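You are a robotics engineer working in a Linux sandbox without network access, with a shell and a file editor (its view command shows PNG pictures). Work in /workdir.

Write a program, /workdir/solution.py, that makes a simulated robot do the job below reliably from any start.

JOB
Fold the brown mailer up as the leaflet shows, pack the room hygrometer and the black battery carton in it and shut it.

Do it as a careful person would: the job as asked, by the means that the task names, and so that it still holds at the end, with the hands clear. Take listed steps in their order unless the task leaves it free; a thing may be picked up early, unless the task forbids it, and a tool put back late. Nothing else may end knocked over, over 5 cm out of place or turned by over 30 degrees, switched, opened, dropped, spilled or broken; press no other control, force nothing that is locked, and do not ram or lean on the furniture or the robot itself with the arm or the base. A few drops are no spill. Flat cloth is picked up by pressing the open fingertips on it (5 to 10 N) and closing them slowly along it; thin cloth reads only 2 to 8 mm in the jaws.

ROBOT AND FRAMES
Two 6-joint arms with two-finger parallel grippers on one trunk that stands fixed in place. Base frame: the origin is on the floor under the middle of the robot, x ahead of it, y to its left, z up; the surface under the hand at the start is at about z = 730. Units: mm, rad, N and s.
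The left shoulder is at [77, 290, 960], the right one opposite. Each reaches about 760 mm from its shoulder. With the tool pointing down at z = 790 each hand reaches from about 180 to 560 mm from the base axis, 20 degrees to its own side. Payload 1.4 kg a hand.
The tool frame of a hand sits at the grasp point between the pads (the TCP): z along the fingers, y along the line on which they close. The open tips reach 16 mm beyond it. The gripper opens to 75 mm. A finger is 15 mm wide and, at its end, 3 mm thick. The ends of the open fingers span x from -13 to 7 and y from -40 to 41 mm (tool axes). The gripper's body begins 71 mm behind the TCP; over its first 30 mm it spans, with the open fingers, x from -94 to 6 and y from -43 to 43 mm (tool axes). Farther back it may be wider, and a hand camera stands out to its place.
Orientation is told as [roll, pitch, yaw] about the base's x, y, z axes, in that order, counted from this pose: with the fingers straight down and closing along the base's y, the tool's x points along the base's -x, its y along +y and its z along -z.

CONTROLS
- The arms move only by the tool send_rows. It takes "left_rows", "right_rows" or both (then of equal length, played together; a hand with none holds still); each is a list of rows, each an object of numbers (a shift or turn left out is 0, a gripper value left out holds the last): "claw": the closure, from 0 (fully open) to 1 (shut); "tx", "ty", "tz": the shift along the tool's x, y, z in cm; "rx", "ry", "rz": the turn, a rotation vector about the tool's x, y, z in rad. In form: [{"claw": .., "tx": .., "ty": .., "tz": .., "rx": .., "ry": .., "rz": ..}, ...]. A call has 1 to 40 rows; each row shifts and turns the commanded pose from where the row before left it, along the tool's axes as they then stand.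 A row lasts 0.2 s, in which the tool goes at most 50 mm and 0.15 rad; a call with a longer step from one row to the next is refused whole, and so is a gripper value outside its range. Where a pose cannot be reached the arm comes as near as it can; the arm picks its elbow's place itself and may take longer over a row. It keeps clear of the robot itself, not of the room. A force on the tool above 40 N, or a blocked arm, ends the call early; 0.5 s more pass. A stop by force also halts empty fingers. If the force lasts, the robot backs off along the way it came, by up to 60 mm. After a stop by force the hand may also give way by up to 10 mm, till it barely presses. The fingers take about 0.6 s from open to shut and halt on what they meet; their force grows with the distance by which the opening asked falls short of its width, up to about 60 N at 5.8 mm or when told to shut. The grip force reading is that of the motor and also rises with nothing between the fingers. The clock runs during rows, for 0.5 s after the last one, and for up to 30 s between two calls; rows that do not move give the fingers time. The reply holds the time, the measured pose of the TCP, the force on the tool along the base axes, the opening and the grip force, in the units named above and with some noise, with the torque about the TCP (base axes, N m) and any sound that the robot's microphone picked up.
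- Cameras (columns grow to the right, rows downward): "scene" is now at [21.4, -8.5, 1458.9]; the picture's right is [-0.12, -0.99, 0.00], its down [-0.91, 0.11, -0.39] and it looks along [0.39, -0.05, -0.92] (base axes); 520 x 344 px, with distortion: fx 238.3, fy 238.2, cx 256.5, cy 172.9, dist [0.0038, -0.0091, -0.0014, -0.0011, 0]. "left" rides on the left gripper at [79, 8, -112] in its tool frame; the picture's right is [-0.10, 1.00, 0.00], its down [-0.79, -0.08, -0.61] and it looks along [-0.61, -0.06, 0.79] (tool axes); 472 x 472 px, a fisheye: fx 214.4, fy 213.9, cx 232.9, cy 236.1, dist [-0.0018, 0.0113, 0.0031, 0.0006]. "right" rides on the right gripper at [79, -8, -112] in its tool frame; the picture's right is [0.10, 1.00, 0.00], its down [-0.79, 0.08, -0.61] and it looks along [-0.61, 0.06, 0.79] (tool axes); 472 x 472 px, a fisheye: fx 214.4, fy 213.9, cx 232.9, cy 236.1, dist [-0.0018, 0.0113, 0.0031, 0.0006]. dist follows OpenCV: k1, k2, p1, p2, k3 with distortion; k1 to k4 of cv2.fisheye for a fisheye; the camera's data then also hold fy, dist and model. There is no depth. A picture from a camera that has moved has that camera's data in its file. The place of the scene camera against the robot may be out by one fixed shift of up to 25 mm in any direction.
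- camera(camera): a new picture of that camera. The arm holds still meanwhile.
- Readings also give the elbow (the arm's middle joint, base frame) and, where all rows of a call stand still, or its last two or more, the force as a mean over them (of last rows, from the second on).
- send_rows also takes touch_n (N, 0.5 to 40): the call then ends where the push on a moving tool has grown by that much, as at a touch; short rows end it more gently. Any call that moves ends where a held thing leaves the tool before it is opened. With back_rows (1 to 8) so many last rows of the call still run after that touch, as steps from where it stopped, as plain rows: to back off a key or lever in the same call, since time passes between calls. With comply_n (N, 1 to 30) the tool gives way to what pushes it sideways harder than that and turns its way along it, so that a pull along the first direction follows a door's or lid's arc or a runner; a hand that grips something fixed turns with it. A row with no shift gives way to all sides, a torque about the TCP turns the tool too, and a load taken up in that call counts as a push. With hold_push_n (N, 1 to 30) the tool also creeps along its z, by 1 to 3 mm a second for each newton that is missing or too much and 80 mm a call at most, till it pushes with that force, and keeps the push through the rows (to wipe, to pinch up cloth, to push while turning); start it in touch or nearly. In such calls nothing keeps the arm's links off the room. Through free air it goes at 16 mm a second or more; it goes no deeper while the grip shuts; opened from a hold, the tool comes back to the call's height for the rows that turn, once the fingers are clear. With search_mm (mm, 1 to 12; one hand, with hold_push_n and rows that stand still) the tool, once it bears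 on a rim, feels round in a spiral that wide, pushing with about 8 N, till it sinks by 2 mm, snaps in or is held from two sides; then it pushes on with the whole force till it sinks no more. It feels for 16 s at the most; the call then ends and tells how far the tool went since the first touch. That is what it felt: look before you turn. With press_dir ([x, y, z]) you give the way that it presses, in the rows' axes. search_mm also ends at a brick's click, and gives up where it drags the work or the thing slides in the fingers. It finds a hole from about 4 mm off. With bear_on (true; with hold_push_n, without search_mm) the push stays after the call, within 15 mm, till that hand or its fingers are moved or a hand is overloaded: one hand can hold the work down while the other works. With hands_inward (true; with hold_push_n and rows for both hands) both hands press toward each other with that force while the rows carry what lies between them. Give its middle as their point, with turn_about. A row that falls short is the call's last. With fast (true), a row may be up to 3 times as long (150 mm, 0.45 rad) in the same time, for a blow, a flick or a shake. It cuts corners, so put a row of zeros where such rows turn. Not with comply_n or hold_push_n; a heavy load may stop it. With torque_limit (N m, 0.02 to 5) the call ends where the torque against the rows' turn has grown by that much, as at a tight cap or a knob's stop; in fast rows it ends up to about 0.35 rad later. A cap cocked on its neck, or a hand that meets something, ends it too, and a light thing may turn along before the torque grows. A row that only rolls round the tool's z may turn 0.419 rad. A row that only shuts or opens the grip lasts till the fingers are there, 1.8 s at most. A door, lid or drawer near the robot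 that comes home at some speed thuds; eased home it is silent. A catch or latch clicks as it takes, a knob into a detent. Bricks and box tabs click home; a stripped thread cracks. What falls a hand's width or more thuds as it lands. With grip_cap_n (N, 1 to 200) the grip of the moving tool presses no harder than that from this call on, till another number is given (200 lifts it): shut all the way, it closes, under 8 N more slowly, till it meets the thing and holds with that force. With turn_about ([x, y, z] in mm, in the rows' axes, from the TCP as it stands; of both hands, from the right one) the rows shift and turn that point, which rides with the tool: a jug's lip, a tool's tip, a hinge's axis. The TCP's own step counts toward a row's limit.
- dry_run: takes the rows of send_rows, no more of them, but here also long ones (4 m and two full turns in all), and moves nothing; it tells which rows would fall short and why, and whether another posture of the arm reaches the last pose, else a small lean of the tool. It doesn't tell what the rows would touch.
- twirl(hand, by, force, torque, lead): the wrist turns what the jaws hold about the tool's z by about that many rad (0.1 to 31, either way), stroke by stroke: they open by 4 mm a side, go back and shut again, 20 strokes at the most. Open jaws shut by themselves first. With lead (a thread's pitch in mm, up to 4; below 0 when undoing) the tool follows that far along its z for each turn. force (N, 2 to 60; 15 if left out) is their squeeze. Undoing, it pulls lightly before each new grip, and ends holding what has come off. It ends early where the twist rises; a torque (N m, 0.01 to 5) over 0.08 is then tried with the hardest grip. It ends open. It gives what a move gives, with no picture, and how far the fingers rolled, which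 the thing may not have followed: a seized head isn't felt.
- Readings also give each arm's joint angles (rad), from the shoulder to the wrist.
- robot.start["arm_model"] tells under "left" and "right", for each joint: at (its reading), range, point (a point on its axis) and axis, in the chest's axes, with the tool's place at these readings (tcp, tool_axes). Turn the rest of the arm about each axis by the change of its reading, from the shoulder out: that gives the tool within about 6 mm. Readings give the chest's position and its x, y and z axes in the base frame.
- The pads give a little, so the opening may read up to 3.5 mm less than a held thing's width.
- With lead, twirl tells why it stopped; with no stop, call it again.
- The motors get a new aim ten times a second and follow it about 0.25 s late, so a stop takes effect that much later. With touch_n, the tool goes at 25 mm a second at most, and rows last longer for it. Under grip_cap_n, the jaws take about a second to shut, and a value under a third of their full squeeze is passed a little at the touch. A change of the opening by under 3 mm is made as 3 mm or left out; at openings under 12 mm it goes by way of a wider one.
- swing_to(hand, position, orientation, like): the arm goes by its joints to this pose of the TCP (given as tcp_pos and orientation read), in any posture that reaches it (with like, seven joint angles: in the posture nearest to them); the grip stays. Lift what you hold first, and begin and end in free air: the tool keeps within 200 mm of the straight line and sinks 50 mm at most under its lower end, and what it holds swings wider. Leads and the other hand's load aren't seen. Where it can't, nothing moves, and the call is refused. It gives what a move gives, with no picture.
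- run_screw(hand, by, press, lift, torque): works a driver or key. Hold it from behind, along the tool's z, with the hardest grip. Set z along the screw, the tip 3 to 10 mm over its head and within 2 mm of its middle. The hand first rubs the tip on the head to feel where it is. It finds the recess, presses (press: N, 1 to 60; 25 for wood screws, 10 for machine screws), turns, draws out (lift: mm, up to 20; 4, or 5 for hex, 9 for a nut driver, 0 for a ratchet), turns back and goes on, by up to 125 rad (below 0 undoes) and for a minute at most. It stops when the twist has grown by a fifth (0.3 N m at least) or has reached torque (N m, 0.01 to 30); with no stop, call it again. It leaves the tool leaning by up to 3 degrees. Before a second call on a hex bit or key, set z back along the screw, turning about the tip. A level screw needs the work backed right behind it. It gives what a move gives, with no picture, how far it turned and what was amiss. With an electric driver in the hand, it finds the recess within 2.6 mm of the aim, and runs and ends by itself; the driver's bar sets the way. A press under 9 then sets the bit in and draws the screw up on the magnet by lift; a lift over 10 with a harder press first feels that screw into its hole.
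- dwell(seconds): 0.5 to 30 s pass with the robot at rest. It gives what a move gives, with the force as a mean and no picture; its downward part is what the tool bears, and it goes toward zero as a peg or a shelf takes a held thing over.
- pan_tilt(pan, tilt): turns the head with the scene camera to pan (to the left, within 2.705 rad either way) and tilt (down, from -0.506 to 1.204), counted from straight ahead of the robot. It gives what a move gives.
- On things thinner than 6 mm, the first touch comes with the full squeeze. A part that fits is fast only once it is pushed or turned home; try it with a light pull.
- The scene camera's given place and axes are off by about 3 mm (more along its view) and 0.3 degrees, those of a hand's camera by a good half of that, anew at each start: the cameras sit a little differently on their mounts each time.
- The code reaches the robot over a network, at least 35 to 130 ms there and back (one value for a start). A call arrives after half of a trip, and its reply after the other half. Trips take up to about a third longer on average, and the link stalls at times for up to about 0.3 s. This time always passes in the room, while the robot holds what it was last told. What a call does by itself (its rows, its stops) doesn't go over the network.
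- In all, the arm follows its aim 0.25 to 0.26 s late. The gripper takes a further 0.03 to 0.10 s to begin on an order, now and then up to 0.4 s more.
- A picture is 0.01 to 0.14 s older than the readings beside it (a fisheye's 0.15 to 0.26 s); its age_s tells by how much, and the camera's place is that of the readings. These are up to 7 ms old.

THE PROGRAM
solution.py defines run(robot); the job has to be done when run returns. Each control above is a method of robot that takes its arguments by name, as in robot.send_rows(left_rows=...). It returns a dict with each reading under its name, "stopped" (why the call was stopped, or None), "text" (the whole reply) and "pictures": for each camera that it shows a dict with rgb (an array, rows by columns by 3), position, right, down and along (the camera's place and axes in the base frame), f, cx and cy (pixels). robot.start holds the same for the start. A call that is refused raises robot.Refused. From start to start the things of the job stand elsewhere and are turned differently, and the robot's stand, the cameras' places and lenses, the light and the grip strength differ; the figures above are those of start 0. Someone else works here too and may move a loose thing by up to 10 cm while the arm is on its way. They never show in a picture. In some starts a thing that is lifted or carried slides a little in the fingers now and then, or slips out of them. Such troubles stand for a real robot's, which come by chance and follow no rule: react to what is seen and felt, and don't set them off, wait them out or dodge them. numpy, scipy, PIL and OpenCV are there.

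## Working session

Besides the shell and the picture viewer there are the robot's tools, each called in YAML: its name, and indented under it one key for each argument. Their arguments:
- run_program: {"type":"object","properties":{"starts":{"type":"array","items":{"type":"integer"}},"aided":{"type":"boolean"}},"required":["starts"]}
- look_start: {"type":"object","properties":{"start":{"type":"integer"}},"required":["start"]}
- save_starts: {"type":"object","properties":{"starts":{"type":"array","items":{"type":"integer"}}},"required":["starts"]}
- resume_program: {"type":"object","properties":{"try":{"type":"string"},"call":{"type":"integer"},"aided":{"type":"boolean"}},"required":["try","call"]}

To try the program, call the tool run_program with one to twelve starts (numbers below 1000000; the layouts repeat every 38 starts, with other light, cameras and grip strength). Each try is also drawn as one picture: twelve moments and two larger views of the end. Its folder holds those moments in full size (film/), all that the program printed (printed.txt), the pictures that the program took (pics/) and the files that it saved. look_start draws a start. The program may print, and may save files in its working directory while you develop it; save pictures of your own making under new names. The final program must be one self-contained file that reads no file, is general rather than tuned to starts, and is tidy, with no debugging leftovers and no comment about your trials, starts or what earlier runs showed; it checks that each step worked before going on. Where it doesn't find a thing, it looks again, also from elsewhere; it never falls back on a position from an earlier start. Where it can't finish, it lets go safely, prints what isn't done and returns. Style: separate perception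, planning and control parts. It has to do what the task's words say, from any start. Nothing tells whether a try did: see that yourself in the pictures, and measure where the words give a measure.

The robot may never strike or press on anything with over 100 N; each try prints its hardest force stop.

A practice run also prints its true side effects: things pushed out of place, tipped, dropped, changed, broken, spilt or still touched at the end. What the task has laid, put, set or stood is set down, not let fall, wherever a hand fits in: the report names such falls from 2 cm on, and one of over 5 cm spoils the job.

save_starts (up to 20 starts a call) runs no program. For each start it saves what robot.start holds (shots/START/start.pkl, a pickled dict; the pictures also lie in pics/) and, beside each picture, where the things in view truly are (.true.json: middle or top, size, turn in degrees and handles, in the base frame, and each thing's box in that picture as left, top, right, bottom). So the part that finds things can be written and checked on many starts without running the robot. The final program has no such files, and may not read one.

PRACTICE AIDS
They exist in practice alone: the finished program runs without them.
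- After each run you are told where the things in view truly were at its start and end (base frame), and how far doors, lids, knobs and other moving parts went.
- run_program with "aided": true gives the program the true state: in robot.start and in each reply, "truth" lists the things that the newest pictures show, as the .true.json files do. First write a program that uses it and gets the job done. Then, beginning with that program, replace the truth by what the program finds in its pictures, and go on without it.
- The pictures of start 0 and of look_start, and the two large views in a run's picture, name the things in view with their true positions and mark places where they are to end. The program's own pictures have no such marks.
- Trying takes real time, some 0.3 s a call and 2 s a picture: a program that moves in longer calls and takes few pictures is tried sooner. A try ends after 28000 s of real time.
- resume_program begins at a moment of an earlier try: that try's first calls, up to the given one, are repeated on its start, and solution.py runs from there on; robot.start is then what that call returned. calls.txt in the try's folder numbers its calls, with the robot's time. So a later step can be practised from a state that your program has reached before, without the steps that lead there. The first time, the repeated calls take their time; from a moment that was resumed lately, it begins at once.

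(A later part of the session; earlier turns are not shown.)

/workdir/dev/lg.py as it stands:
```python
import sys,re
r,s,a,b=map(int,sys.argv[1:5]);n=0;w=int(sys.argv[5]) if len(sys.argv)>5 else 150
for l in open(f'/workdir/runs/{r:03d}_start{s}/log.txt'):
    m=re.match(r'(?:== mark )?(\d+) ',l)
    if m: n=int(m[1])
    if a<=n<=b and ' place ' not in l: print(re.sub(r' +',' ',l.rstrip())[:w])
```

```bash
cd /workdir; cat src/a_geometry.py src/dev.py; cat solution.py
```

```text
"""Folds the brown mailer, packs the hygrometer and the battery carton in it and shuts it.

Lengths are in mm and fold angles in degrees. The box frame lies on the table under the middle of
the mailer's bottom: u to the right, v toward the lid, z up.
"""
import re
from contextlib import suppress

import cv2
import numpy as np
from scipy.ndimage import gaussian_filter1d, maximum_filter1d
from scipy.optimize import least_squares
from scipy.spatial.transform import Rotation

# ============================================================================================
# Geometry: rotations, the arms, the mailer
# ============================================================================================

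rad, deg, norm = np.radians, np.degrees, np.linalg.norm


def vec(*values):
    return np.array(values, float)


def turn(rotvec):
    return cv2.Rodrigues(np.array(rotvec, float))[0]


def rotvec_of(matrix):
    return Rotation.from_matrix(matrix).as_rotvec()


def about(axis, angle):
    """The rotation by an angle in degrees."""
    return turn(np.array(axis, float) * rad(angle))


def wrapped(angle, period=360):
    return (angle + period / 2) % period - period / 2


X, Y, UP = np.eye(3)
TABLE_Z = 730.0
SIDE = {"left": 1.0, "right": -1.0}
OTHER = {"left": "right", "right": "left"}
TOOL_DOWN = np.diag([-1.0, 1.0, -1.0])
TOOL_IN_WRIST = np.array([[0, 0, 1.0], [0, 1, 0], [-1, 0, 0]])
JOINT_LOW = vec(-2.583, -1.536, 0.42, -1.536, 0.035, -2.059)
JOINT_HIGH = vec(3.019, 2.059, 3.054, 1.536, 3.107, 2.059)
UPPER_ARM, FOREARM, FOREARM_KINK = 264.0, np.hypot(244.9, 60), np.arctan2(60, 244.9)


def shoulder(hand):
    return vec(60, 300 * SIDE[hand], 960)


def chain(hand, q):
    """TCP, tool axes, and a point and the axis of each joint."""
    s = SIDE[hand]
    r1 = turn(-s * q[0] * UP)
    r2 = r1 @ turn(q[1] * Y)
    r3 = r2 @ turn((q[2] - np.pi / 2) * Y)
    r4 = r3 @ turn(q[3] * Y)
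    r5 = r4 @ turn(s * (q[4] - np.pi / 2) * UP)
    r6 = r5 @ turn(-s * q[5] * X)
    links = [shoulder(hand), 20 * r1[:, 0], UPPER_ARM * r2[:, 2], r3 @ [244.9, 0, 60], 74 * r4[:, 0], np.zeros(3)]
    points = np.cumsum(links, axis=0)
    axes = np.array([-s * UP, r1[:, 1], r1[:, 1], r1[:, 1], s * r4[:, 2], -s * r5[:, 0]])
    return points[-1] + r6 @ [166.3, 0, -44], r6 @ TOOL_IN_WRIST, points, axes


def solve_joints(hand, p, axes):
    """The joint angles for a TCP pose, None if it is too far or too near."""
    s = SIDE[hand]
    wrist = p - 44 * axes[:, 0] - 166.3 * axes[:, 2] - shoulder(hand)
    bearing = np.arctan2(wrist[1], wrist[0])
    r1 = turn(bearing * UP)
    along, wrist = r1.T @ axes[:, 2], r1.T @ wrist
    pitch = (np.arctan2(-along[2], along[0]) + np.pi / 2) % (2 * np.pi) - np.pi / 2
    yaw = np.arcsin(np.clip(along[1], -1, 1))
    out, rise = wrist[0] - 20 - 74 * np.cos(pitch), wrist[2] + 74 * np.sin(pitch)
    span = np.hypot(out, rise)
    at_shoulder = (UPPER_ARM**2 + span**2 - FOREARM**2) / (2 * UPPER_ARM * span)
    at_elbow = (UPPER_ARM**2 + FOREARM**2 - span**2) / (2 * UPPER_ARM * FOREARM)
    if max(abs(at_shoulder), abs(at_elbow)) > 1:
        return None
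    q2 = np.pi / 2 - np.arctan2(rise, out) - np.arccos(at_shoulder)
    q3 = np.pi - np.arccos(at_elbow) + FOREARM_KINK
    roll = (r1 @ turn(pitch * Y) @ turn(yaw * UP)).T @ axes @ TOOL_IN_WRIST.T
    return vec(-s * bearing, q2, q3, pitch - q2 - q3 + np.pi / 2, np.pi / 2 + s * yaw,
               -s * np.arctan2(roll[2, 1], roll[1, 1]))


def joint_margin(q, limits=(JOINT_LOW, JOINT_HIGH)):
    """How far the joints are from their limits, in rad; 200 mm of reach left in the elbow count as 1."""
    if q is None:
        return -1.0
    bends = vec(JOINT_LOW[2], q[2]) - FOREARM_KINK
    stretched, span = np.sqrt(UPPER_ARM**2 + FOREARM**2 + 2 * UPPER_ARM * FOREARM * np.cos(bends))
    return min((q - limits[0]).min(), (limits[1] - q).min(), (stretched - span) / 200)


def read_pose(reply, hand):
    axes = Rotation.from_euler("xyz", reply[hand + "_orientation"]).as_matrix() @ TOOL_DOWN
    return vec(*reply[hand + "_tcp_pos"]), axes


def tool(yaw=0.0, lean_u=0.0, lean_v=0.0):
    """Tool axes in the box frame. At yaw 0 the camera is in front and the jaws close along u;
    the leans are the degrees by which the fingers point toward +u and +v."""
    return turn(rad(vec(lean_v, -lean_u, 0))) @ about(UP, yaw) @ np.array([[0, -1, 0], [-1, 0, 0], [0, 0, -1.0]])


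CARD = 2.8
HALF_LENGTH, HALF_WIDTH, WALL, LID = 108.3, 66.5, 63.0, 129.6
EAR_U, WING_U = 104.9, 97.1


def die_line():
    """name -> (parent, outline on the flat blank). An outline runs anticlockwise and its panel
    hangs on the line from its last point to its first. F, B: front and back wall; L: lid; T: tuck
    flap; after l or r: fe, be: ears; o, t, i: outer wall, wall top, inner wall; w: lid wing."""
    panels = {
        "base": (None, [(-108.3, -66.5), (108.3, -66.5), (108.3, 66.5), (-108.3, 66.5)]),
        "F": ("base", [(-104.9, -66.5), (-104.9, -129.6), (-11, -129.6), (0, -119), (11, -129.6),
                       (104.9, -129.6), (104.9, -66.5)]),
        "B": ("base", [(104.9, 66.5), (104.9, 129.4), (-104.9, 129.4), (-104.9, 66.5)]),
        "L": ("B", [(97.1, 129.4), (97.1, 259), (-97.1, 259), (-97.1, 129.4)]),
        "T": ("L", [(93, 259), (93, 294), (87, 309), (72, 315), (-72, 315), (-87, 309), (-93, 294), (-93, 259)]),
    }
    ear = [(104.9, 70), (165, 70), (168, 72), (168, 111), (143, 125), (104.9, 127.5)]
    right = {
        "be": ("B", ear),
        "fe": ("F", [(u, -v) for u, v in ear[::-1]]),
        "o": ("base", [(108.3, -67.8), (171.3, -67.8), (171.3, 67.8), (108.3, 67.8)]),
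        "t": ("o", [(171.3, -64), (178.1, -64), (178.1, 64), (171.3, 64)]),
        "i": ("t", [(178.1, -64), (240, -62), (240, 62), (178.1, 64)]),
        "w": ("L", [(97.1, 131.5), (112, 136), (126, 146), (138, 160), (147, 177), (152, 195), (152, 233),
                    (97.1, 252)]),
    }
    for side, sign in (("r", 1), ("l", -1)):
        for name, (parent, outline) in right.items():
            mirrored = [(sign * u, v) for u, v in outline][::sign]
            panels[side + name] = (parent if parent in panels else side + parent, mirrored)
    return panels


PANELS = die_line()
NAMES = list(PANELS)
INDEX = {name: i for i, name in enumerate(NAMES)}
FOLDS = NAMES[1:]


def panel_frames(folds):
    """Rotation and shift of each panel from the flat blank's middle plane into the box frame."""
    turns, shifts = [np.eye(3)], [UP * CARD / 2]
    for name in FOLDS:
        parent, outline = PANELS[name]
        a, b, k = vec(*outline[-1], 0), vec(*outline[0], 0), INDEX[parent]
        fold = about((b - a) / norm(b - a), folds.get(name, 0.0))
        turns.append(turns[k] @ fold)
        shifts.append(shifts[k] + turns[k] @ (a - fold @ a))
    return np.array(turns), np.array(shifts)


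def on_panel(name, folds, u, v, off=0.0):
    """Where a point of the flat blank lies once folded; off is toward the inside of the box."""
    turns, shifts = panel_frames(folds)
    return turns[INDEX[name]] @ vec(u, v, off) + shifts[INDEX[name]]

"""development hooks: logging against the truth, marks, offline check"""
import os,sys,glob,pickle,traceback,time
from g_job import *
import g_job,f_steps,e_control,b_fit
sys.path.insert(0,'/workdir/dev');import coll
OFF=bool(os.environ.get('OFF'))
K=Key
np.set_printoptions(precision=1,suppress=True,linewidth=200)
SHORT={'front wall':'F','back wall':'B','lid':'L','tuck flap':'T'}
for a,b in (('left','l'),('right','r')):
    SHORT.update({a+' front ear':b+'fe',a+' back ear':b+'be',a+' outer wall':b+'o',a+' wall top':b+'t',a+' inner wall':b+'i',a+' lid wing':b+'w'})
KNOWN='time_s,left_tcp_pos,left_orientation,left_force,left_mean force,left_wrist_torque,left_finger_gap,left_finger_force,left_joint angles,left_elbow,chest position,chest axes'.split(',')+['head pan, tilt']
def f3(v): return ','.join(str(int(round(x))) for x in v)
def say(*a): print(*a) if OFF else print(*a,file=open('log.txt','a'))
def site():
    fr=[f for f in traceback.extract_stack() if os.path.basename(f.filename) in('f_steps.py','g_job.py','solution.py','x.py')]
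    return f'{fr[-1].name[:11]}:{fr[-1].lineno}' if fr else ''
def draw(view,x,scale=2):
    folds=folds_of(x);ev=Evidence(view,x,folds,2);cam=view.placed(x);R,t=panel_frames(folds)
    im=cv2.resize(view.rgb[...,::-1],None,fx=scale,fy=scale,interpolation=cv2.INTER_CUBIC)
    for i,f,rr in zip(ev.strokes,ev.flat,ev.likeness):
        uv=(cam.project(np.array([f-STROKE_HALF[i]*.4,f+STROKE_HALF[i]*.4])@R[STROKE_PANEL[i]].T+t[STROKE_PANEL[i]])+.5)*scale-.5;v=rr[3:6].max()
        cv2.line(im,*(tuple(np.round(a*16).astype(int)) for a in uv),(255,0,0) if v==UNSEEN else (0,200,0) if v>.4 else (0,0,255),1,cv2.LINE_AA,4)
    return im
def hand_points(gap):
    P=[];L=[]
    for z in (-71,-86,-101,-130,-160):
        for a in np.arange(16)*np.pi/8:
            c,n=np.cos(a),np.sin(a);m=max(abs(c),abs(n))**(.6 if z>-110 else 0);P.append((-44+(50 if z>-110 else 38)*c/m,(43 if z>-110 else 38)*n/m,z));L.append('body')
    for x in np.linspace(-85,0,5):
        for y in (-25,0,25): P.append((x,y,-71));L.append('body')
    for t in np.linspace(0,1,7): P.append((-10+t*95,0,-150+t*30));L.append('cam')
    for d in np.array(np.meshgrid(*[(-13,13)]*3)).reshape(3,-1).T: P.append(vec(88,0,-120)+d);L.append('cam')
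    for z in (16,0,-20,-32,-45,-58):
        for x in np.linspace(6,max(-5+(z-16)*1.0,-85),5):
            for sg in(-1,1):
                for th in (0,min(3+.23*(16-z),44-gap/2) ): P.append((x,sg*(gap/2+th),z));L.append('fin')
    return np.array(P,float),np.array(L)
OUT={n:np.array(PANELS[n][1],np.float32) for n in NAMES}
def clearance(p,R,gap,folds,fingers):
    P,L=hand_points(gap)
    if not fingers: P,L=P[L!='fin'],L[L!='fin']
    W=p+P@R.T;T,S=panel_frames(folds);best=(W[:,2].min(),L[W[:,2].argmin()],'table')
    for k,n in enumerate(NAMES):
        loc=(W-S[k])@T[k]
        for i in np.flatnonzero(np.abs(loc[:,2])<12):
            d=np.hypot(max(0,-cv2.pointPolygonTest(OUT[n],(float(loc[i,0]),float(loc[i,1])),True)),loc[i,2])-1.4
            if d<best[0]: best=(d,L[i],n)
    return best
def arm_clearance(rig,hand,q,folds):
    P=chain(hand,q)[2];shift=rig.belief.true_pose(hand,q)[0]-chain(hand,q)[0];C=np.r_[np.linspace(P[2],P[3],8),np.linspace(P[3],P[4],3)]+shift
    W=(C-rig.belief.origin)@rig.belief.axes;T,S=panel_frames(folds);best=(99,'','')
    for k,n in enumerate(NAMES):
        loc=(W-S[k])@T[k]
        for i in np.flatnonzero(np.abs(loc[:,2])<70):
            best=min(best,(np.hypot(max(0,-cv2.pointPolygonTest(OUT[n],(float(loc[i,0]),float(loc[i,1])),True)),loc[i,2])-40,'arm',n))
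    return best
class Proxy:
    """counts calls and keeps the truth"""
    def __init__(s,robot,rig): s.robot,s.rig,s.start,s.Refused=robot,rig,robot.start,getattr(robot,'Refused',Exception)
    def __getattr__(s,name):
        def call(**kw):
            s.rig.n+=1;r=getattr(s.robot,name)(**kw);s.rig.truth(r);return r
        return call
FITS=[]
_init=Fit.__init__
def _spy(self,view,*a): _init(self,view,*a);FITS.append((self,view))
Fit.__init__=_spy
class Dev(Rig):
    def __init__(s,robot):
        s.n=0;s.ang={};s.things={};s.shown={};s.tb=None;s.at='';s.hands=[];s.clear=vec(99,99,99);s.truth(robot.start);Rig.__init__(s,Proxy(robot,s))
    def truth(s,r):
        got=r.get('truth') or []
        for t in got:
            s.things[t['name']]=t
            if t['name']=='brown mailer': s.tb=t
            elif 'now' in t and t['name'].startswith('brown'): s.ang[SHORT[t['name'][13:]]]=t['now']
        names={SHORT.get(t['name'][13:]):t for t in got if 'now' in t}
        for e,w in (('fe','F'),('be','B')):
            for k in ('l'+e,'r'+e):
                if w not in names and k in names and abs(names[k]['now']-90)<12 and 'axis' in names[k]: s.ang[w]=round(deg(np.arctan2(abs(names[k]['axis'][2]),np.hypot(*names[k]['axis'][:2]))),1)
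    def state(s):
        if not s.tb: return ''
        b=s.belief.axes.T@(np.array(s.tb['centre'])-s.belief.origin);new={k:round(v) for k,v in s.ang.items()}
        o=f" box{f3(b)},y{wrapped(s.tb['yaw']-deg(s.belief.mean[2])):.0f}"+(f",t{s.tb['tilt']} " if s.tb['tilt'] else ' ')+' '.join(f'{k}={v}' for k,v in sorted(new.items()) if abs(v-s.shown.get(k,0))>1)
        s.shown.update({k:v for k,v in new.items() if abs(v-s.shown.get(k,0))>1})
        for name,t in s.things.items():
            if not name.startswith(('brown','goal')) and 'centre' in t:
                c=np.array([*t['centre'],t.get('yaw',0)],float);old=s.shown.setdefault(name,c)
                if norm(c[:3]-old[:3])>4 or abs(wrapped(c[3]-old[3]))>4:
                    s.shown[name]=c;o+=f" [{name[-6:]} {f3(s.belief.axes.T@(c[:3]-s.belief.origin))},y{wrapped(c[3]-s.belief.place[2]):.0f}"+(f",t{t['tilt']}]" if t.get('tilt') else ']')
        return o
    def play(s,keys,**kw):
        s.clear=vec(999,999,999);s.pan=(99,'','');lead=Arm.lead;swing=any(k[-1].swing for k in keys.values())
        def spy(arm,*a):
            o=lead(arm,*a);qc={h:A.loaded+A.drift*joint_play(chain(h,A.wanted)[2]) for h,A in s.arms.items()}
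            s.clear=np.minimum(s.clear,[trunk_gap(arm.hand,*chain(arm.hand,qc[arm.hand])[:2])[0],coll.darm(qc['left'],qc['right']),100*joint_margin(qc[arm.hand])])
            if OFF and os.environ.get('PC'): s.pan=min(s.pan,clearance(*s.in_box(arm.hand,a[0],np.zeros(3)),arm.gap,s.belief.folds,swing),arm_clearance(s,arm.hand,a[0],s.belief.folds))
            return o
        Arm.lead=spy
        try: Rig.play(s,keys,**kw)
        finally: Arm.lead=lead
    def send(s,rows,options):
        if OFF:
            s.n+=1;s.clicks+=1
            for h,A in s.arms.items(): A.q=A.wanted;s.reply[h+'_finger_gap']=max(A.gap,3)
            if min(s.clear*vec(1,1,2))<float(os.environ.get('CL',5)): say(site(),'clear',f3(s.clear),*(f3(s.where(h)[0]) for h in rows))
            if s.pan[0]<float(os.environ.get('PC',6)): say(site(),'PANEL',round(s.pan[0]),*s.pan[1:],*(f3(s.where(h)[0]) for h in rows))
            return
        s.hands=list(rows);s.at=site();return Rig.send(s,rows,options)
    def read(s,r):
        Rig.read(s,r);o=f'{s.n} {s.at}'
        with open('joints.pkl','ab') as f:
            for h in s.hands: A=s.arms[h];pickle.dump((s.n,s.at,h,A.wanted,A.loaded,A.drift,A.q,A.force,r[h+'_force'],solve_joints(h,*A.command)),f)
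        note=[l[:400 if "reach" in l else 60] for l in r['text'].split('\n') if not (l.split(':')[0].replace('right','left') in KNOWN or 'joints allow' in l or 'stops so far' in l)]
        for h in s.hands:
            (p,R),(p1,R1)=s.where(h),s.aim(h);a=deg(rotvec_of(R@R1.T))
            o+=f" {h[0]} {f3(p)} e{f3(p-p1)}"+(f" r{f3(a)}" if norm(a)>3 else '')+f" F{f3(s.belief.axes.T@r[h+'_force'])} g{r[h+'_finger_gap']:.0f}"+(f"/{r[h+'_finger_force']:.0f}" if r[h+'_finger_force']>2 else '')
        say(o+s.state(),f'CLEAR {f3(s.clear)}' if min(s.clear)<3 else '',note or '')
    def picture(s,name):
        if OFF: return s.robot.start['pictures'][name]
        picture=Rig.picture(s,name)
        pickle.dump(dict(name=name,pic=picture,at=site(),reply={k:v for k,v in s.reply.items() if k!='pictures'},belief=s.belief,arms=s.arms,ang=s.ang,tb=s.tb,things=s.things),open(f'pic{s.n:03d}{name[0]}.pkl','wb'));return picture
    def look(s,name,guesses=({},),picture=None,places=None):
        if OFF:
            if places: s.belief.mean[:3]=*s.tb['centre'][:2],rad(s.tb['yaw'])
            return True
        sd=np.sqrt(np.diag(s.belief.covariance))[s.belief.FOLD];FITS.clear();t=time.process_time();ok=Rig.look(s,name,guesses,picture,places);f=s.belief.folds
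        fit,view=max(FITS,key=lambda p:p[0].score())
        say(f"{s.n} LOOK {name[0]} q{fit.quality:.2f}{'' if ok else ' BAD'} c{fit.cost:.0f} n{len(fit.found)}"+(f" s{f3([p[0].score() for p in FITS[:5]])}" if len(FITS)>1 else '')+(f" tip {f3(s.where(name)[0])}" if name in SIDE else f' at {f3(s.belief.place)}')+s.state(),*(f'{k}~{f[k]:.0f}({s.ang.get(k,0):.0f})' for k,d in zip(FOLDS,sd) if d>4.5 or abs(f[k]-s.ang.get(k,f[k]))>4))
        cv2.imwrite(f'fit{s.n:03d}{name[0]}.jpg',draw(view,fit.x))
        return ok
def mark(job,tag):
    rig=job.rig
    if OFF: return say('==',tag,f3(rig.belief.place)) if os.environ.get('V') else None
    robot,reply=rig.robot,rig.reply;rig.robot=None;rig.reply={k:v for k,v in reply.items() if k!='pictures'}
    pickle.dump(job,open(f'state{rig.n}.pkl','wb'));rig.robot,rig.reply=robot,reply;say('== mark',rig.n,tag,f3(rig.belief.place),f"t{reply['time_s']:.0f}")
JOB=[]
def done_until(job,name): job.done=[t for _,t,_ in Job.STAGES[:[f.__name__ for f,_,_ in Job.STAGES].index(name)]]
def report(text):
    e=sys.exc_info()[1];say('!!',text[:200],[f'{f.name}:{f.lineno}' for f in traceback.extract_tb(e.__traceback__)[1:] if 'dev.py' not in f.filename][:4] if e else '')
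Job.report=staticmethod(report)
def load(robot,run,n,start=None):
    job=pickle.load(open(glob.glob(f'/workdir/runs/{run:03d}_start{"*" if start is None else start}/state{n}.pkl')[0],'rb'));job.rig.robot=Proxy(robot,job.rig);JOB[:]=[job];return job
def new(robot):
    job=Job(Dev(robot));JOB[:]=[job];return job
def marked(f,name):
    def g(*a,**k):
        mark(JOB[0],name);return f(*a,**k)
    g.__name__=name;return g
Job.STAGES=[(marked(f,f.__name__),t,u) for f,t,u in Job.STAGES]
for name in 'pinch_front press_front wedge_tuck clamp_ears roll_wall seat_wall crease_tuck close_lid fold_wing put_in'.split(): setattr(g_job,name,marked(getattr(g_job,name),'  '+name))
PACKED=set()
_spot=f_steps.spot_item
def spot(rig,name,item,near=None,floor=0.0):
    t=rig.things.get(item.name)
    if OFF: return vec(*t['centre'][:2],t['yaw']) if item.name not in PACKED else vec(*(rig.belief.origin+rig.belief.axes@vec(0,-7,0))[:2],rig.belief.place[2]+90)
    p=_spot(rig,name,item,near,floor)
    say(f"{rig.n} SPOT {name[0]} {item.name[-6:]}",*(['none'] if p is None else [f3(p),f"off {f3(p[:2]-t['centre'][:2])},y{wrapped(p[2]-t['yaw'],180):.0f}" if t else '']));return p
f_steps.spot_item=g_job.spot_item=spot
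_best=Needs.best_place
def best(self,table,belief):
    cost,place=_best(self,table,belief)
    if not OFF or os.environ.get('V') or cost>25: say(f'   {site()} place {f3(place)} cost {self.table_cost(table,place):.0f}+{self.reach_cost(belief,place):.0f} here {f3(belief.place)} {self.table_cost(table,belief.place):.0f}+{self.reach_cost(belief,belief.place):.0f} edge {table.edge:.0f}')
    return cost,place
Needs.best_place=best
def guard(f):
    def run(robot):
        try: f(robot);say('END',JOB[0].rig.n,' '.join(f'{k}={v:.0f}' for k,v in JOB[0].rig.ang.items()))
        except Exception as e: say('EXC',repr(e)[:200],[f'{f.name}:{f.lineno}' for f in traceback.extract_tb(e.__traceback__)[1:] if 'dev.py' not in f.filename])
    return run
import sys; sys.path.insert(0,'/workdir/src')
from dev import *
@guard
def run(robot):
    job=load(robot,96,267,24);rig=job.rig;hand='left'
    start = wing_key(hand, rig.belief.folds, -25)
    rig.approach(hand, hover(start.p - 70 * start.axes[:, 2], start.axes))
    folds = rig.belief.folds;say(folds,rig.belief.mean[rig.belief.ERROR['left']][:6]*100,rig.belief.mean[rig.belief.ERROR['left']][6:],rig.belief.residue['left'])
    rig.trim(hand, Key(gap=0, rows=3), wing_key(hand, folds, -25))
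    ims=[]
    for angle in (0,15,30,46,62,77):
        rig.move(hand,wing_key(hand,folds,angle,5))
        if angle in(0,46,77):
            ims.append(np.vstack([rig.picture('left')['rgb'],cv2.resize(rig.picture('scene')['rgb'][40:200,130:290],(472,472),interpolation=cv2.INTER_CUBIC)]))
    cv2.imwrite('/workdir/view/a.jpg',np.hstack(ims)[...,::-1]);cv2.imwrite('wing.jpg',np.hstack(ims)[...,::-1])
```

```bash
cd /workdir; ls runs | tail -12; python3 dev/lg.py 96 24 250 290 200; for r in 099 100; do echo == $r; cat runs/${r}_*/log.txt | cut -c1-200 | head -24; done
```

```text
093_start29
094_start29
095_start29
096_start12
096_start16
096_start24
096_start29
097_start12
098_start12
099_start24
100_start24
101_start24
250 SPOT s carton 380,-16,172 off -6,2,y-4
== mark 250 fold_wings 390,34,-93 t460
251 fold_wings:142 l -439,-143,240 e0,-1,0 F1,-1,-1 g74 r 518,-96,237 e-1,-1,-3 F-2,-2,-1 g75 box3,8,1,y-0
252 hold_lid:492 l -145,70,246 e1,-4,-3 F1,-5,-2 g74 box3,8,1,y-0 CLEAR 158,571,1
253 LOOK l q0.86 c5 n50 tip -148,66,247 box1,5,1,y0 rbe~85(90) rfe~85(90)
254 hold_lid:493 l -71,76,176 e1,1,0 F-2,-1,5 g2/58 box1,12,1,y0 [ometer -38,2,13,y90] [carton 49,1,11,y-91]
255 hold_lid:495 l -73,75,174 e-1,1,-2 F0,-1,14 g2/58 box1,12,2,y0
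== mark 255 fold_wing 393,32,-93 t472
256 fold_wing:503 r 184,93,192 e2,-2,-5 F0,-5,-1 g75 box1,12,2,y0
257 LOOK r q0.64 c5 n44 tip 185,88,193 box1,10,2,y-0 rbe~85(90) rfe~85(90)
258 fold_wing:505 r 133,95,146 e0,0,-1 F0,0,1 g0/45 box1,10,2,y-0
259 fold_wing:506 r 61,70,153 e4,8,3 F4,-6,0 g0/44 box4,13,2,y1 L=2 rw=172 [carton 52,4,12,y-90]
260 fold_wing:508 r 149,10,209 e-1,0,-1 F-1,1,-1 g75 box4,13,2,y1 rw=93
261 LOOK r q0.69 c6 n65 s39,24 tip 147,-3,208 box3,5,2,y-1 rbe~85(90) rfe~85(90) rw~94(93)
262 let_go:24 l -128,71,230 e0,2,-2 F1,-5,-2 g75 box2,5,1,y-1
263 fold_wings:148 l -447,-141,240 e-1,1,1 F-1,2,1 g75 box2,5,1,y-1
264 hold_lid:492 r 147,71,245 e1,-1,-5 F0,-4,-1 g75 box2,5,1,y-1 [spacer -571,68,13,y1]
265 LOOK r q0.79 c2 n43 tip 147,70,245 box1,4,1,y-1 rbe~85(90) rfe~85(90)
266 hold_lid:493 r 71,68,174 e-1,0,-2 F1,-2,2 g2/58 box3,4,1,y1 rw=83 [ometer -33,-12,13,y95]
267 hold_lid:495 r 72,67,170 e0,-2,-6 F2,1,13 g2/57 box3,4,2,y1
== mark 267 fold_wing 404,30,-91 t503
268 fold_wing:503 l -183,84,195 e0,-7,-3 F0,-5,-2 g75 box3,4,2,y1 B=90 CLEAR 162,197,1
269 LOOK l q0.85 c2 n42 tip -183,82,196 box3,2,2,y1 rbe~85(90) rfe~85(90) rw~95(83)
270 fold_wing:505 l -134,93,151 e0,3,2 F0,0,2 g0/45 box3,2,2,y1
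271 fold_wing:506 l -88,72,155 e-32,15,6 r2,4,5 F-7,-5,-1 g0/44 box3,10,2,y-3 L=0 lw=104 [ometer -33,-4,13,y92]
272 fold_wing:508 l -149,14,212 e1,4,2 F1,-1,-1 g75 box6,6,2,y-1 lw=53 [ometer -30,-8,13,y93] [carton 55,-7,12,y-91]
273 LOOK l q0.71 c2 n47 s34,26 tip -149,6,212 box5,2,2,y1 rbe~85(90) rfe~85(90) rw~95(83) lw~90(53)
274 let_go:24 r 125,69,232 e-1,1,-1 F-1,2,-1 g75 box5,3,1,y1
275 fold_wings:148 l -446,-154,240 e-2,4,1 F-3,3,1 g75 box5,3,1,y1
== mark 275 shut 408,29,-93 t528
276 hold_wing:517 l -96,-4,135 e1,0,1 F-1,-2,2 g75 box5,3,1,y1
277 LOOK l q0.66 c4 n38 tip -97,-1,132 box4,5,1,y1 rbe~85(90) rfe~85(90) rw~94(83) lw~86(53)
278 hold_wing:518 l -97,36,104 e0,0,-3 F-1,-2,2 g0/41 box4,5,1,y1 lw=44
279 grip:16 l -97,37,104 e0,0,-3 F-1,-2,2 g0/42 box4,5,1,y1
280 grip:17 l -97,37,104 e0,0,-3 F0,-2,3 g0/41 box4,5,1,y1
281 grip:14 l -97,37,104 e0,0,-2 F-1,-2,2 g9 box4,5,1,y1
282 grip:17 l -97,37,104 e0,0,-2 F-1,-2,2 g0/40 box4,5,1,y1
283 grip:16 l -97,37,104 e0,0,-2 F-2,-1,1 g0/40 box4,5,1,y1
284 grip:17 l -97,37,104 e0,0,-2 F-1,-2,2 g0/40 box4,5,1,y1
285 grip:14 l -97,37,104 e0,0,-2 F0,-1,2 g10 box4,5,1,y1
286 grip:17 l -97,37,104 e0,0,-2 F-1,-1,2 g0/45 box4,5,1,y1
!! Trouble in shutting the lid: the left hand missed its grip ['shut:152', 'hold_wing:519', 'grip:19']
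287 let_go:24 r 167,71,272 e-1,-1,-3 F0,-5,-2 g75 box4,5,1,y1
288 rise:40 r 166,71,293 e-1,0,-2 F-1,-5,-2 g75 box4,5,1,y1
289 <lambda>:43 r 515,-111,238 e0,0,-2 F2,3,2 g75 box4,5,1,y1
290 <lambda>:43 r 500,-110,221 e-15,1,-19 r-5,2,0 F0,-1,-1 g75 box4,5,1,y1
== 099
== 100
268 fold_wing:515 l -183,85,196 e0,-6,-2 F1,-6,-1 g75 box3,4,2,y1 B=90 CLEAR 172,197,1 
269 LOOK l q0.84 c3 n43 tip -183,83,196 box3,3,2,y1  rbe~85(90) rfe~85(90) rw~95(83)
270 fold_wing:517 l -134,94,153 e0,3,4 F0,0,1 g0/45 box3,3,2,y1  CLEAR 295,146,2 
271 fold_wing:520 l -137,58,146 e2,-4,-3 F-2,6,0 g0/45 box3,3,2,y1 lw=12  
272 fold_wing:520 l -130,50,148 e0,9,-1 F-4,7,-1 g0/45 box4,2,2,y2 L=0 lw=20  
273 fold_wing:520 l -115,42,149 e-5,14,1 F-5,5,-1 g0/44 box4,1,2,y2 lw=44 [carton 54,-10,12,y-89]  
274 fold_wing:520 l -103,46,152 e-15,19,3 r3,2,2 F-7,5,0 g0/44 box4,1,2,y2 lw=61  
275 fold_wing:520 l -92,57,154 e-24,19,5 r2,3,3 F-7,3,-2 g0/44 box6,5,2,y-0 lw=85 [ometer -30,-10,13,y94]  
276 fold_wing:520 l -87,73,154 e-31,16,5 r2,5,5 F-7,-6,0 g0/44 box4,10,2,y-3 lw=105 [ometer -33,-3,13,y91] [carton 52,-5,12,y-93]  
277 fold_wing:523 l -88,74,154 e-31,17,5 r2,4,5 F-7,-6,0 g0/44 box4,10,2,y-3   
278 fold_wing:524 l -149,12,210 e1,2,0 F0,-1,-2 g75 box6,7,2,y-1 lw=56 [ometer -30,-8,13,y93]  
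279 LOOK l q0.70 c2 n53 s32,32,34,36,25 tip -151,5,211 box4,3,2,y0  rbe~85(90) rfe~85(90) rw~95(82) lw~29(56)
29.17805918442776
280 let_go:35 r 125,67,230 e0,-1,-2 F0,0,-1 g75 box4,3,1,y0   
281 run:6 l -446,-152,241 e-1,4,1 F-1,2,-1 g75 box4,3,1,y0   
== mark 281 shut 408,28,-92 t534
282 hold_wing:533 l -95,-3,134 e3,1,1 F-1,-1,1 g75 box4,3,1,y0   
283 LOOK l q0.69 c4 n40 tip -95,0,131 box3,5,1,y1  rbe~85(90) rfe~85(90) rw~93(82) lw~29(56)
284 hold_wing:534 l -97,35,104 e0,-2,-2 F0,-3,2 g0/42 box3,6,1,y-0 lw=47  
!! Trouble in shutting the lid: the left hand missed its grip ['shut:152', 'hold_wing:535', 'grip:20']
285 let_go:35 r 168,69,272 e1,-1,-3 F-1,-5,-3 g75 box3,6,1,y-0   
286 rise:51 r 167,70,293 e0,-1,-2 F0,-4,-2 g75 box3,6,1,y-0   
287 <lambda>:54 r 513,-114,237 e-1,0,-3 F0,2,2 g75 box3,6,1,y-0   
288 <lambda>:54 r 497,-113,220 e-16,0,-20 r-5,3,0 F-1,-1,-1 g75 box3,6,1,y-0   cat: 'runs/099_*/log.txt': No such file or directory
```

```bash
cd /workdir; cat runs/101_*/log.txt | cut -c1-260; cat dev/full.py; cat dev/build.py; cat dev/lg.py
```

```text
268 run:7 l -182,86,196 e0,-5,-3 F1,-6,-1 g75 box3,4,2,y1 B=90 CLEAR 172,197,1 
269 LOOK l q0.81 c2 n50 tip -183,82,195 box3,2,2,y1  rbe~85(90) rfe~85(90) rw~95(83)
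{'F': np.float64(87.56079792051054), 'B': np.float64(87.40434755955665), 'L': np.float64(2.9078489744092892), 'T': np.float64(-0.005595165586933466), 'rbe': np.float64(84.94218746235528), 'rfe': np.float64(84.65112178281825), 'ro': np.float64(89.12002659379891
270 run:9 l -134,93,149 e-1,2,0 F0,0,1 g0/45 box3,2,2,y1   
271 run:12 l -137,59,145 e2,-14,-4 r-4,0,0 F-1,6,0 g0/45 box3,2,2,y1 lw=9  
274 run:12 l -136,55,145 e3,-7,-4 F-4,7,0 g0/44 box3,2,2,y1 lw=13  
275 run:12 l -132,50,147 e4,-2,-2 F-3,6,-1 g0/44 box4,1,2,y1 L=0 lw=18  
276 run:12 l -127,44,148 e2,2,-1 F-3,7,0 g0/44 box4,1,2,y1 lw=29  
279 run:12 l -122,43,149 e-1,9,0 F-4,7,1 g0/45 box4,1,2,y1 lw=36  
280 run:12 l -115,42,150 e-4,13,1 F-5,7,-1 g0/44 box4,0,2,y2 lw=44  
END 282 lt=83 lo=90 li=96 lfe=90 lbe=90 rfe=90 rt=81 ro=90 ri=98 rbe=90 F=89 B=90 lw=44 L=0 T=0 rw=83
import sys; sys.path.insert(0,'/workdir/src')
from dev import *
@guard
def run(robot):
    new(robot).run()
import re,sys
parts=[open(f'/workdir/src/{n}.py').read() for n in 'a_geometry b_fit c_find d_plan e_control f_steps g_job'.split()]
text='\n\n'.join(re.sub(r'^from [a-g]_\w+ import \*\n+','',p,flags=re.M).strip('\n')+'\n' for p in parts)
open(sys.argv[1] if len(sys.argv)>1 else '/workdir/solution.py','w').write(text)
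print(len(text.split('\n')),'lines')
import sys,re
r,s,a,b=map(int,sys.argv[1:5]);n=0;w=int(sys.argv[5]) if len(sys.argv)>5 else 150
for l in open(f'/workdir/runs/{r:03d}_start{s}/log.txt'):
    m=re.match(r'(?:== mark )?(\d+) ',l)
    if m: n=int(m[1])
    if a<=n<=b and ' place ' not in l: print(re.sub(r' +',' ',l.rstrip())[:w])
```

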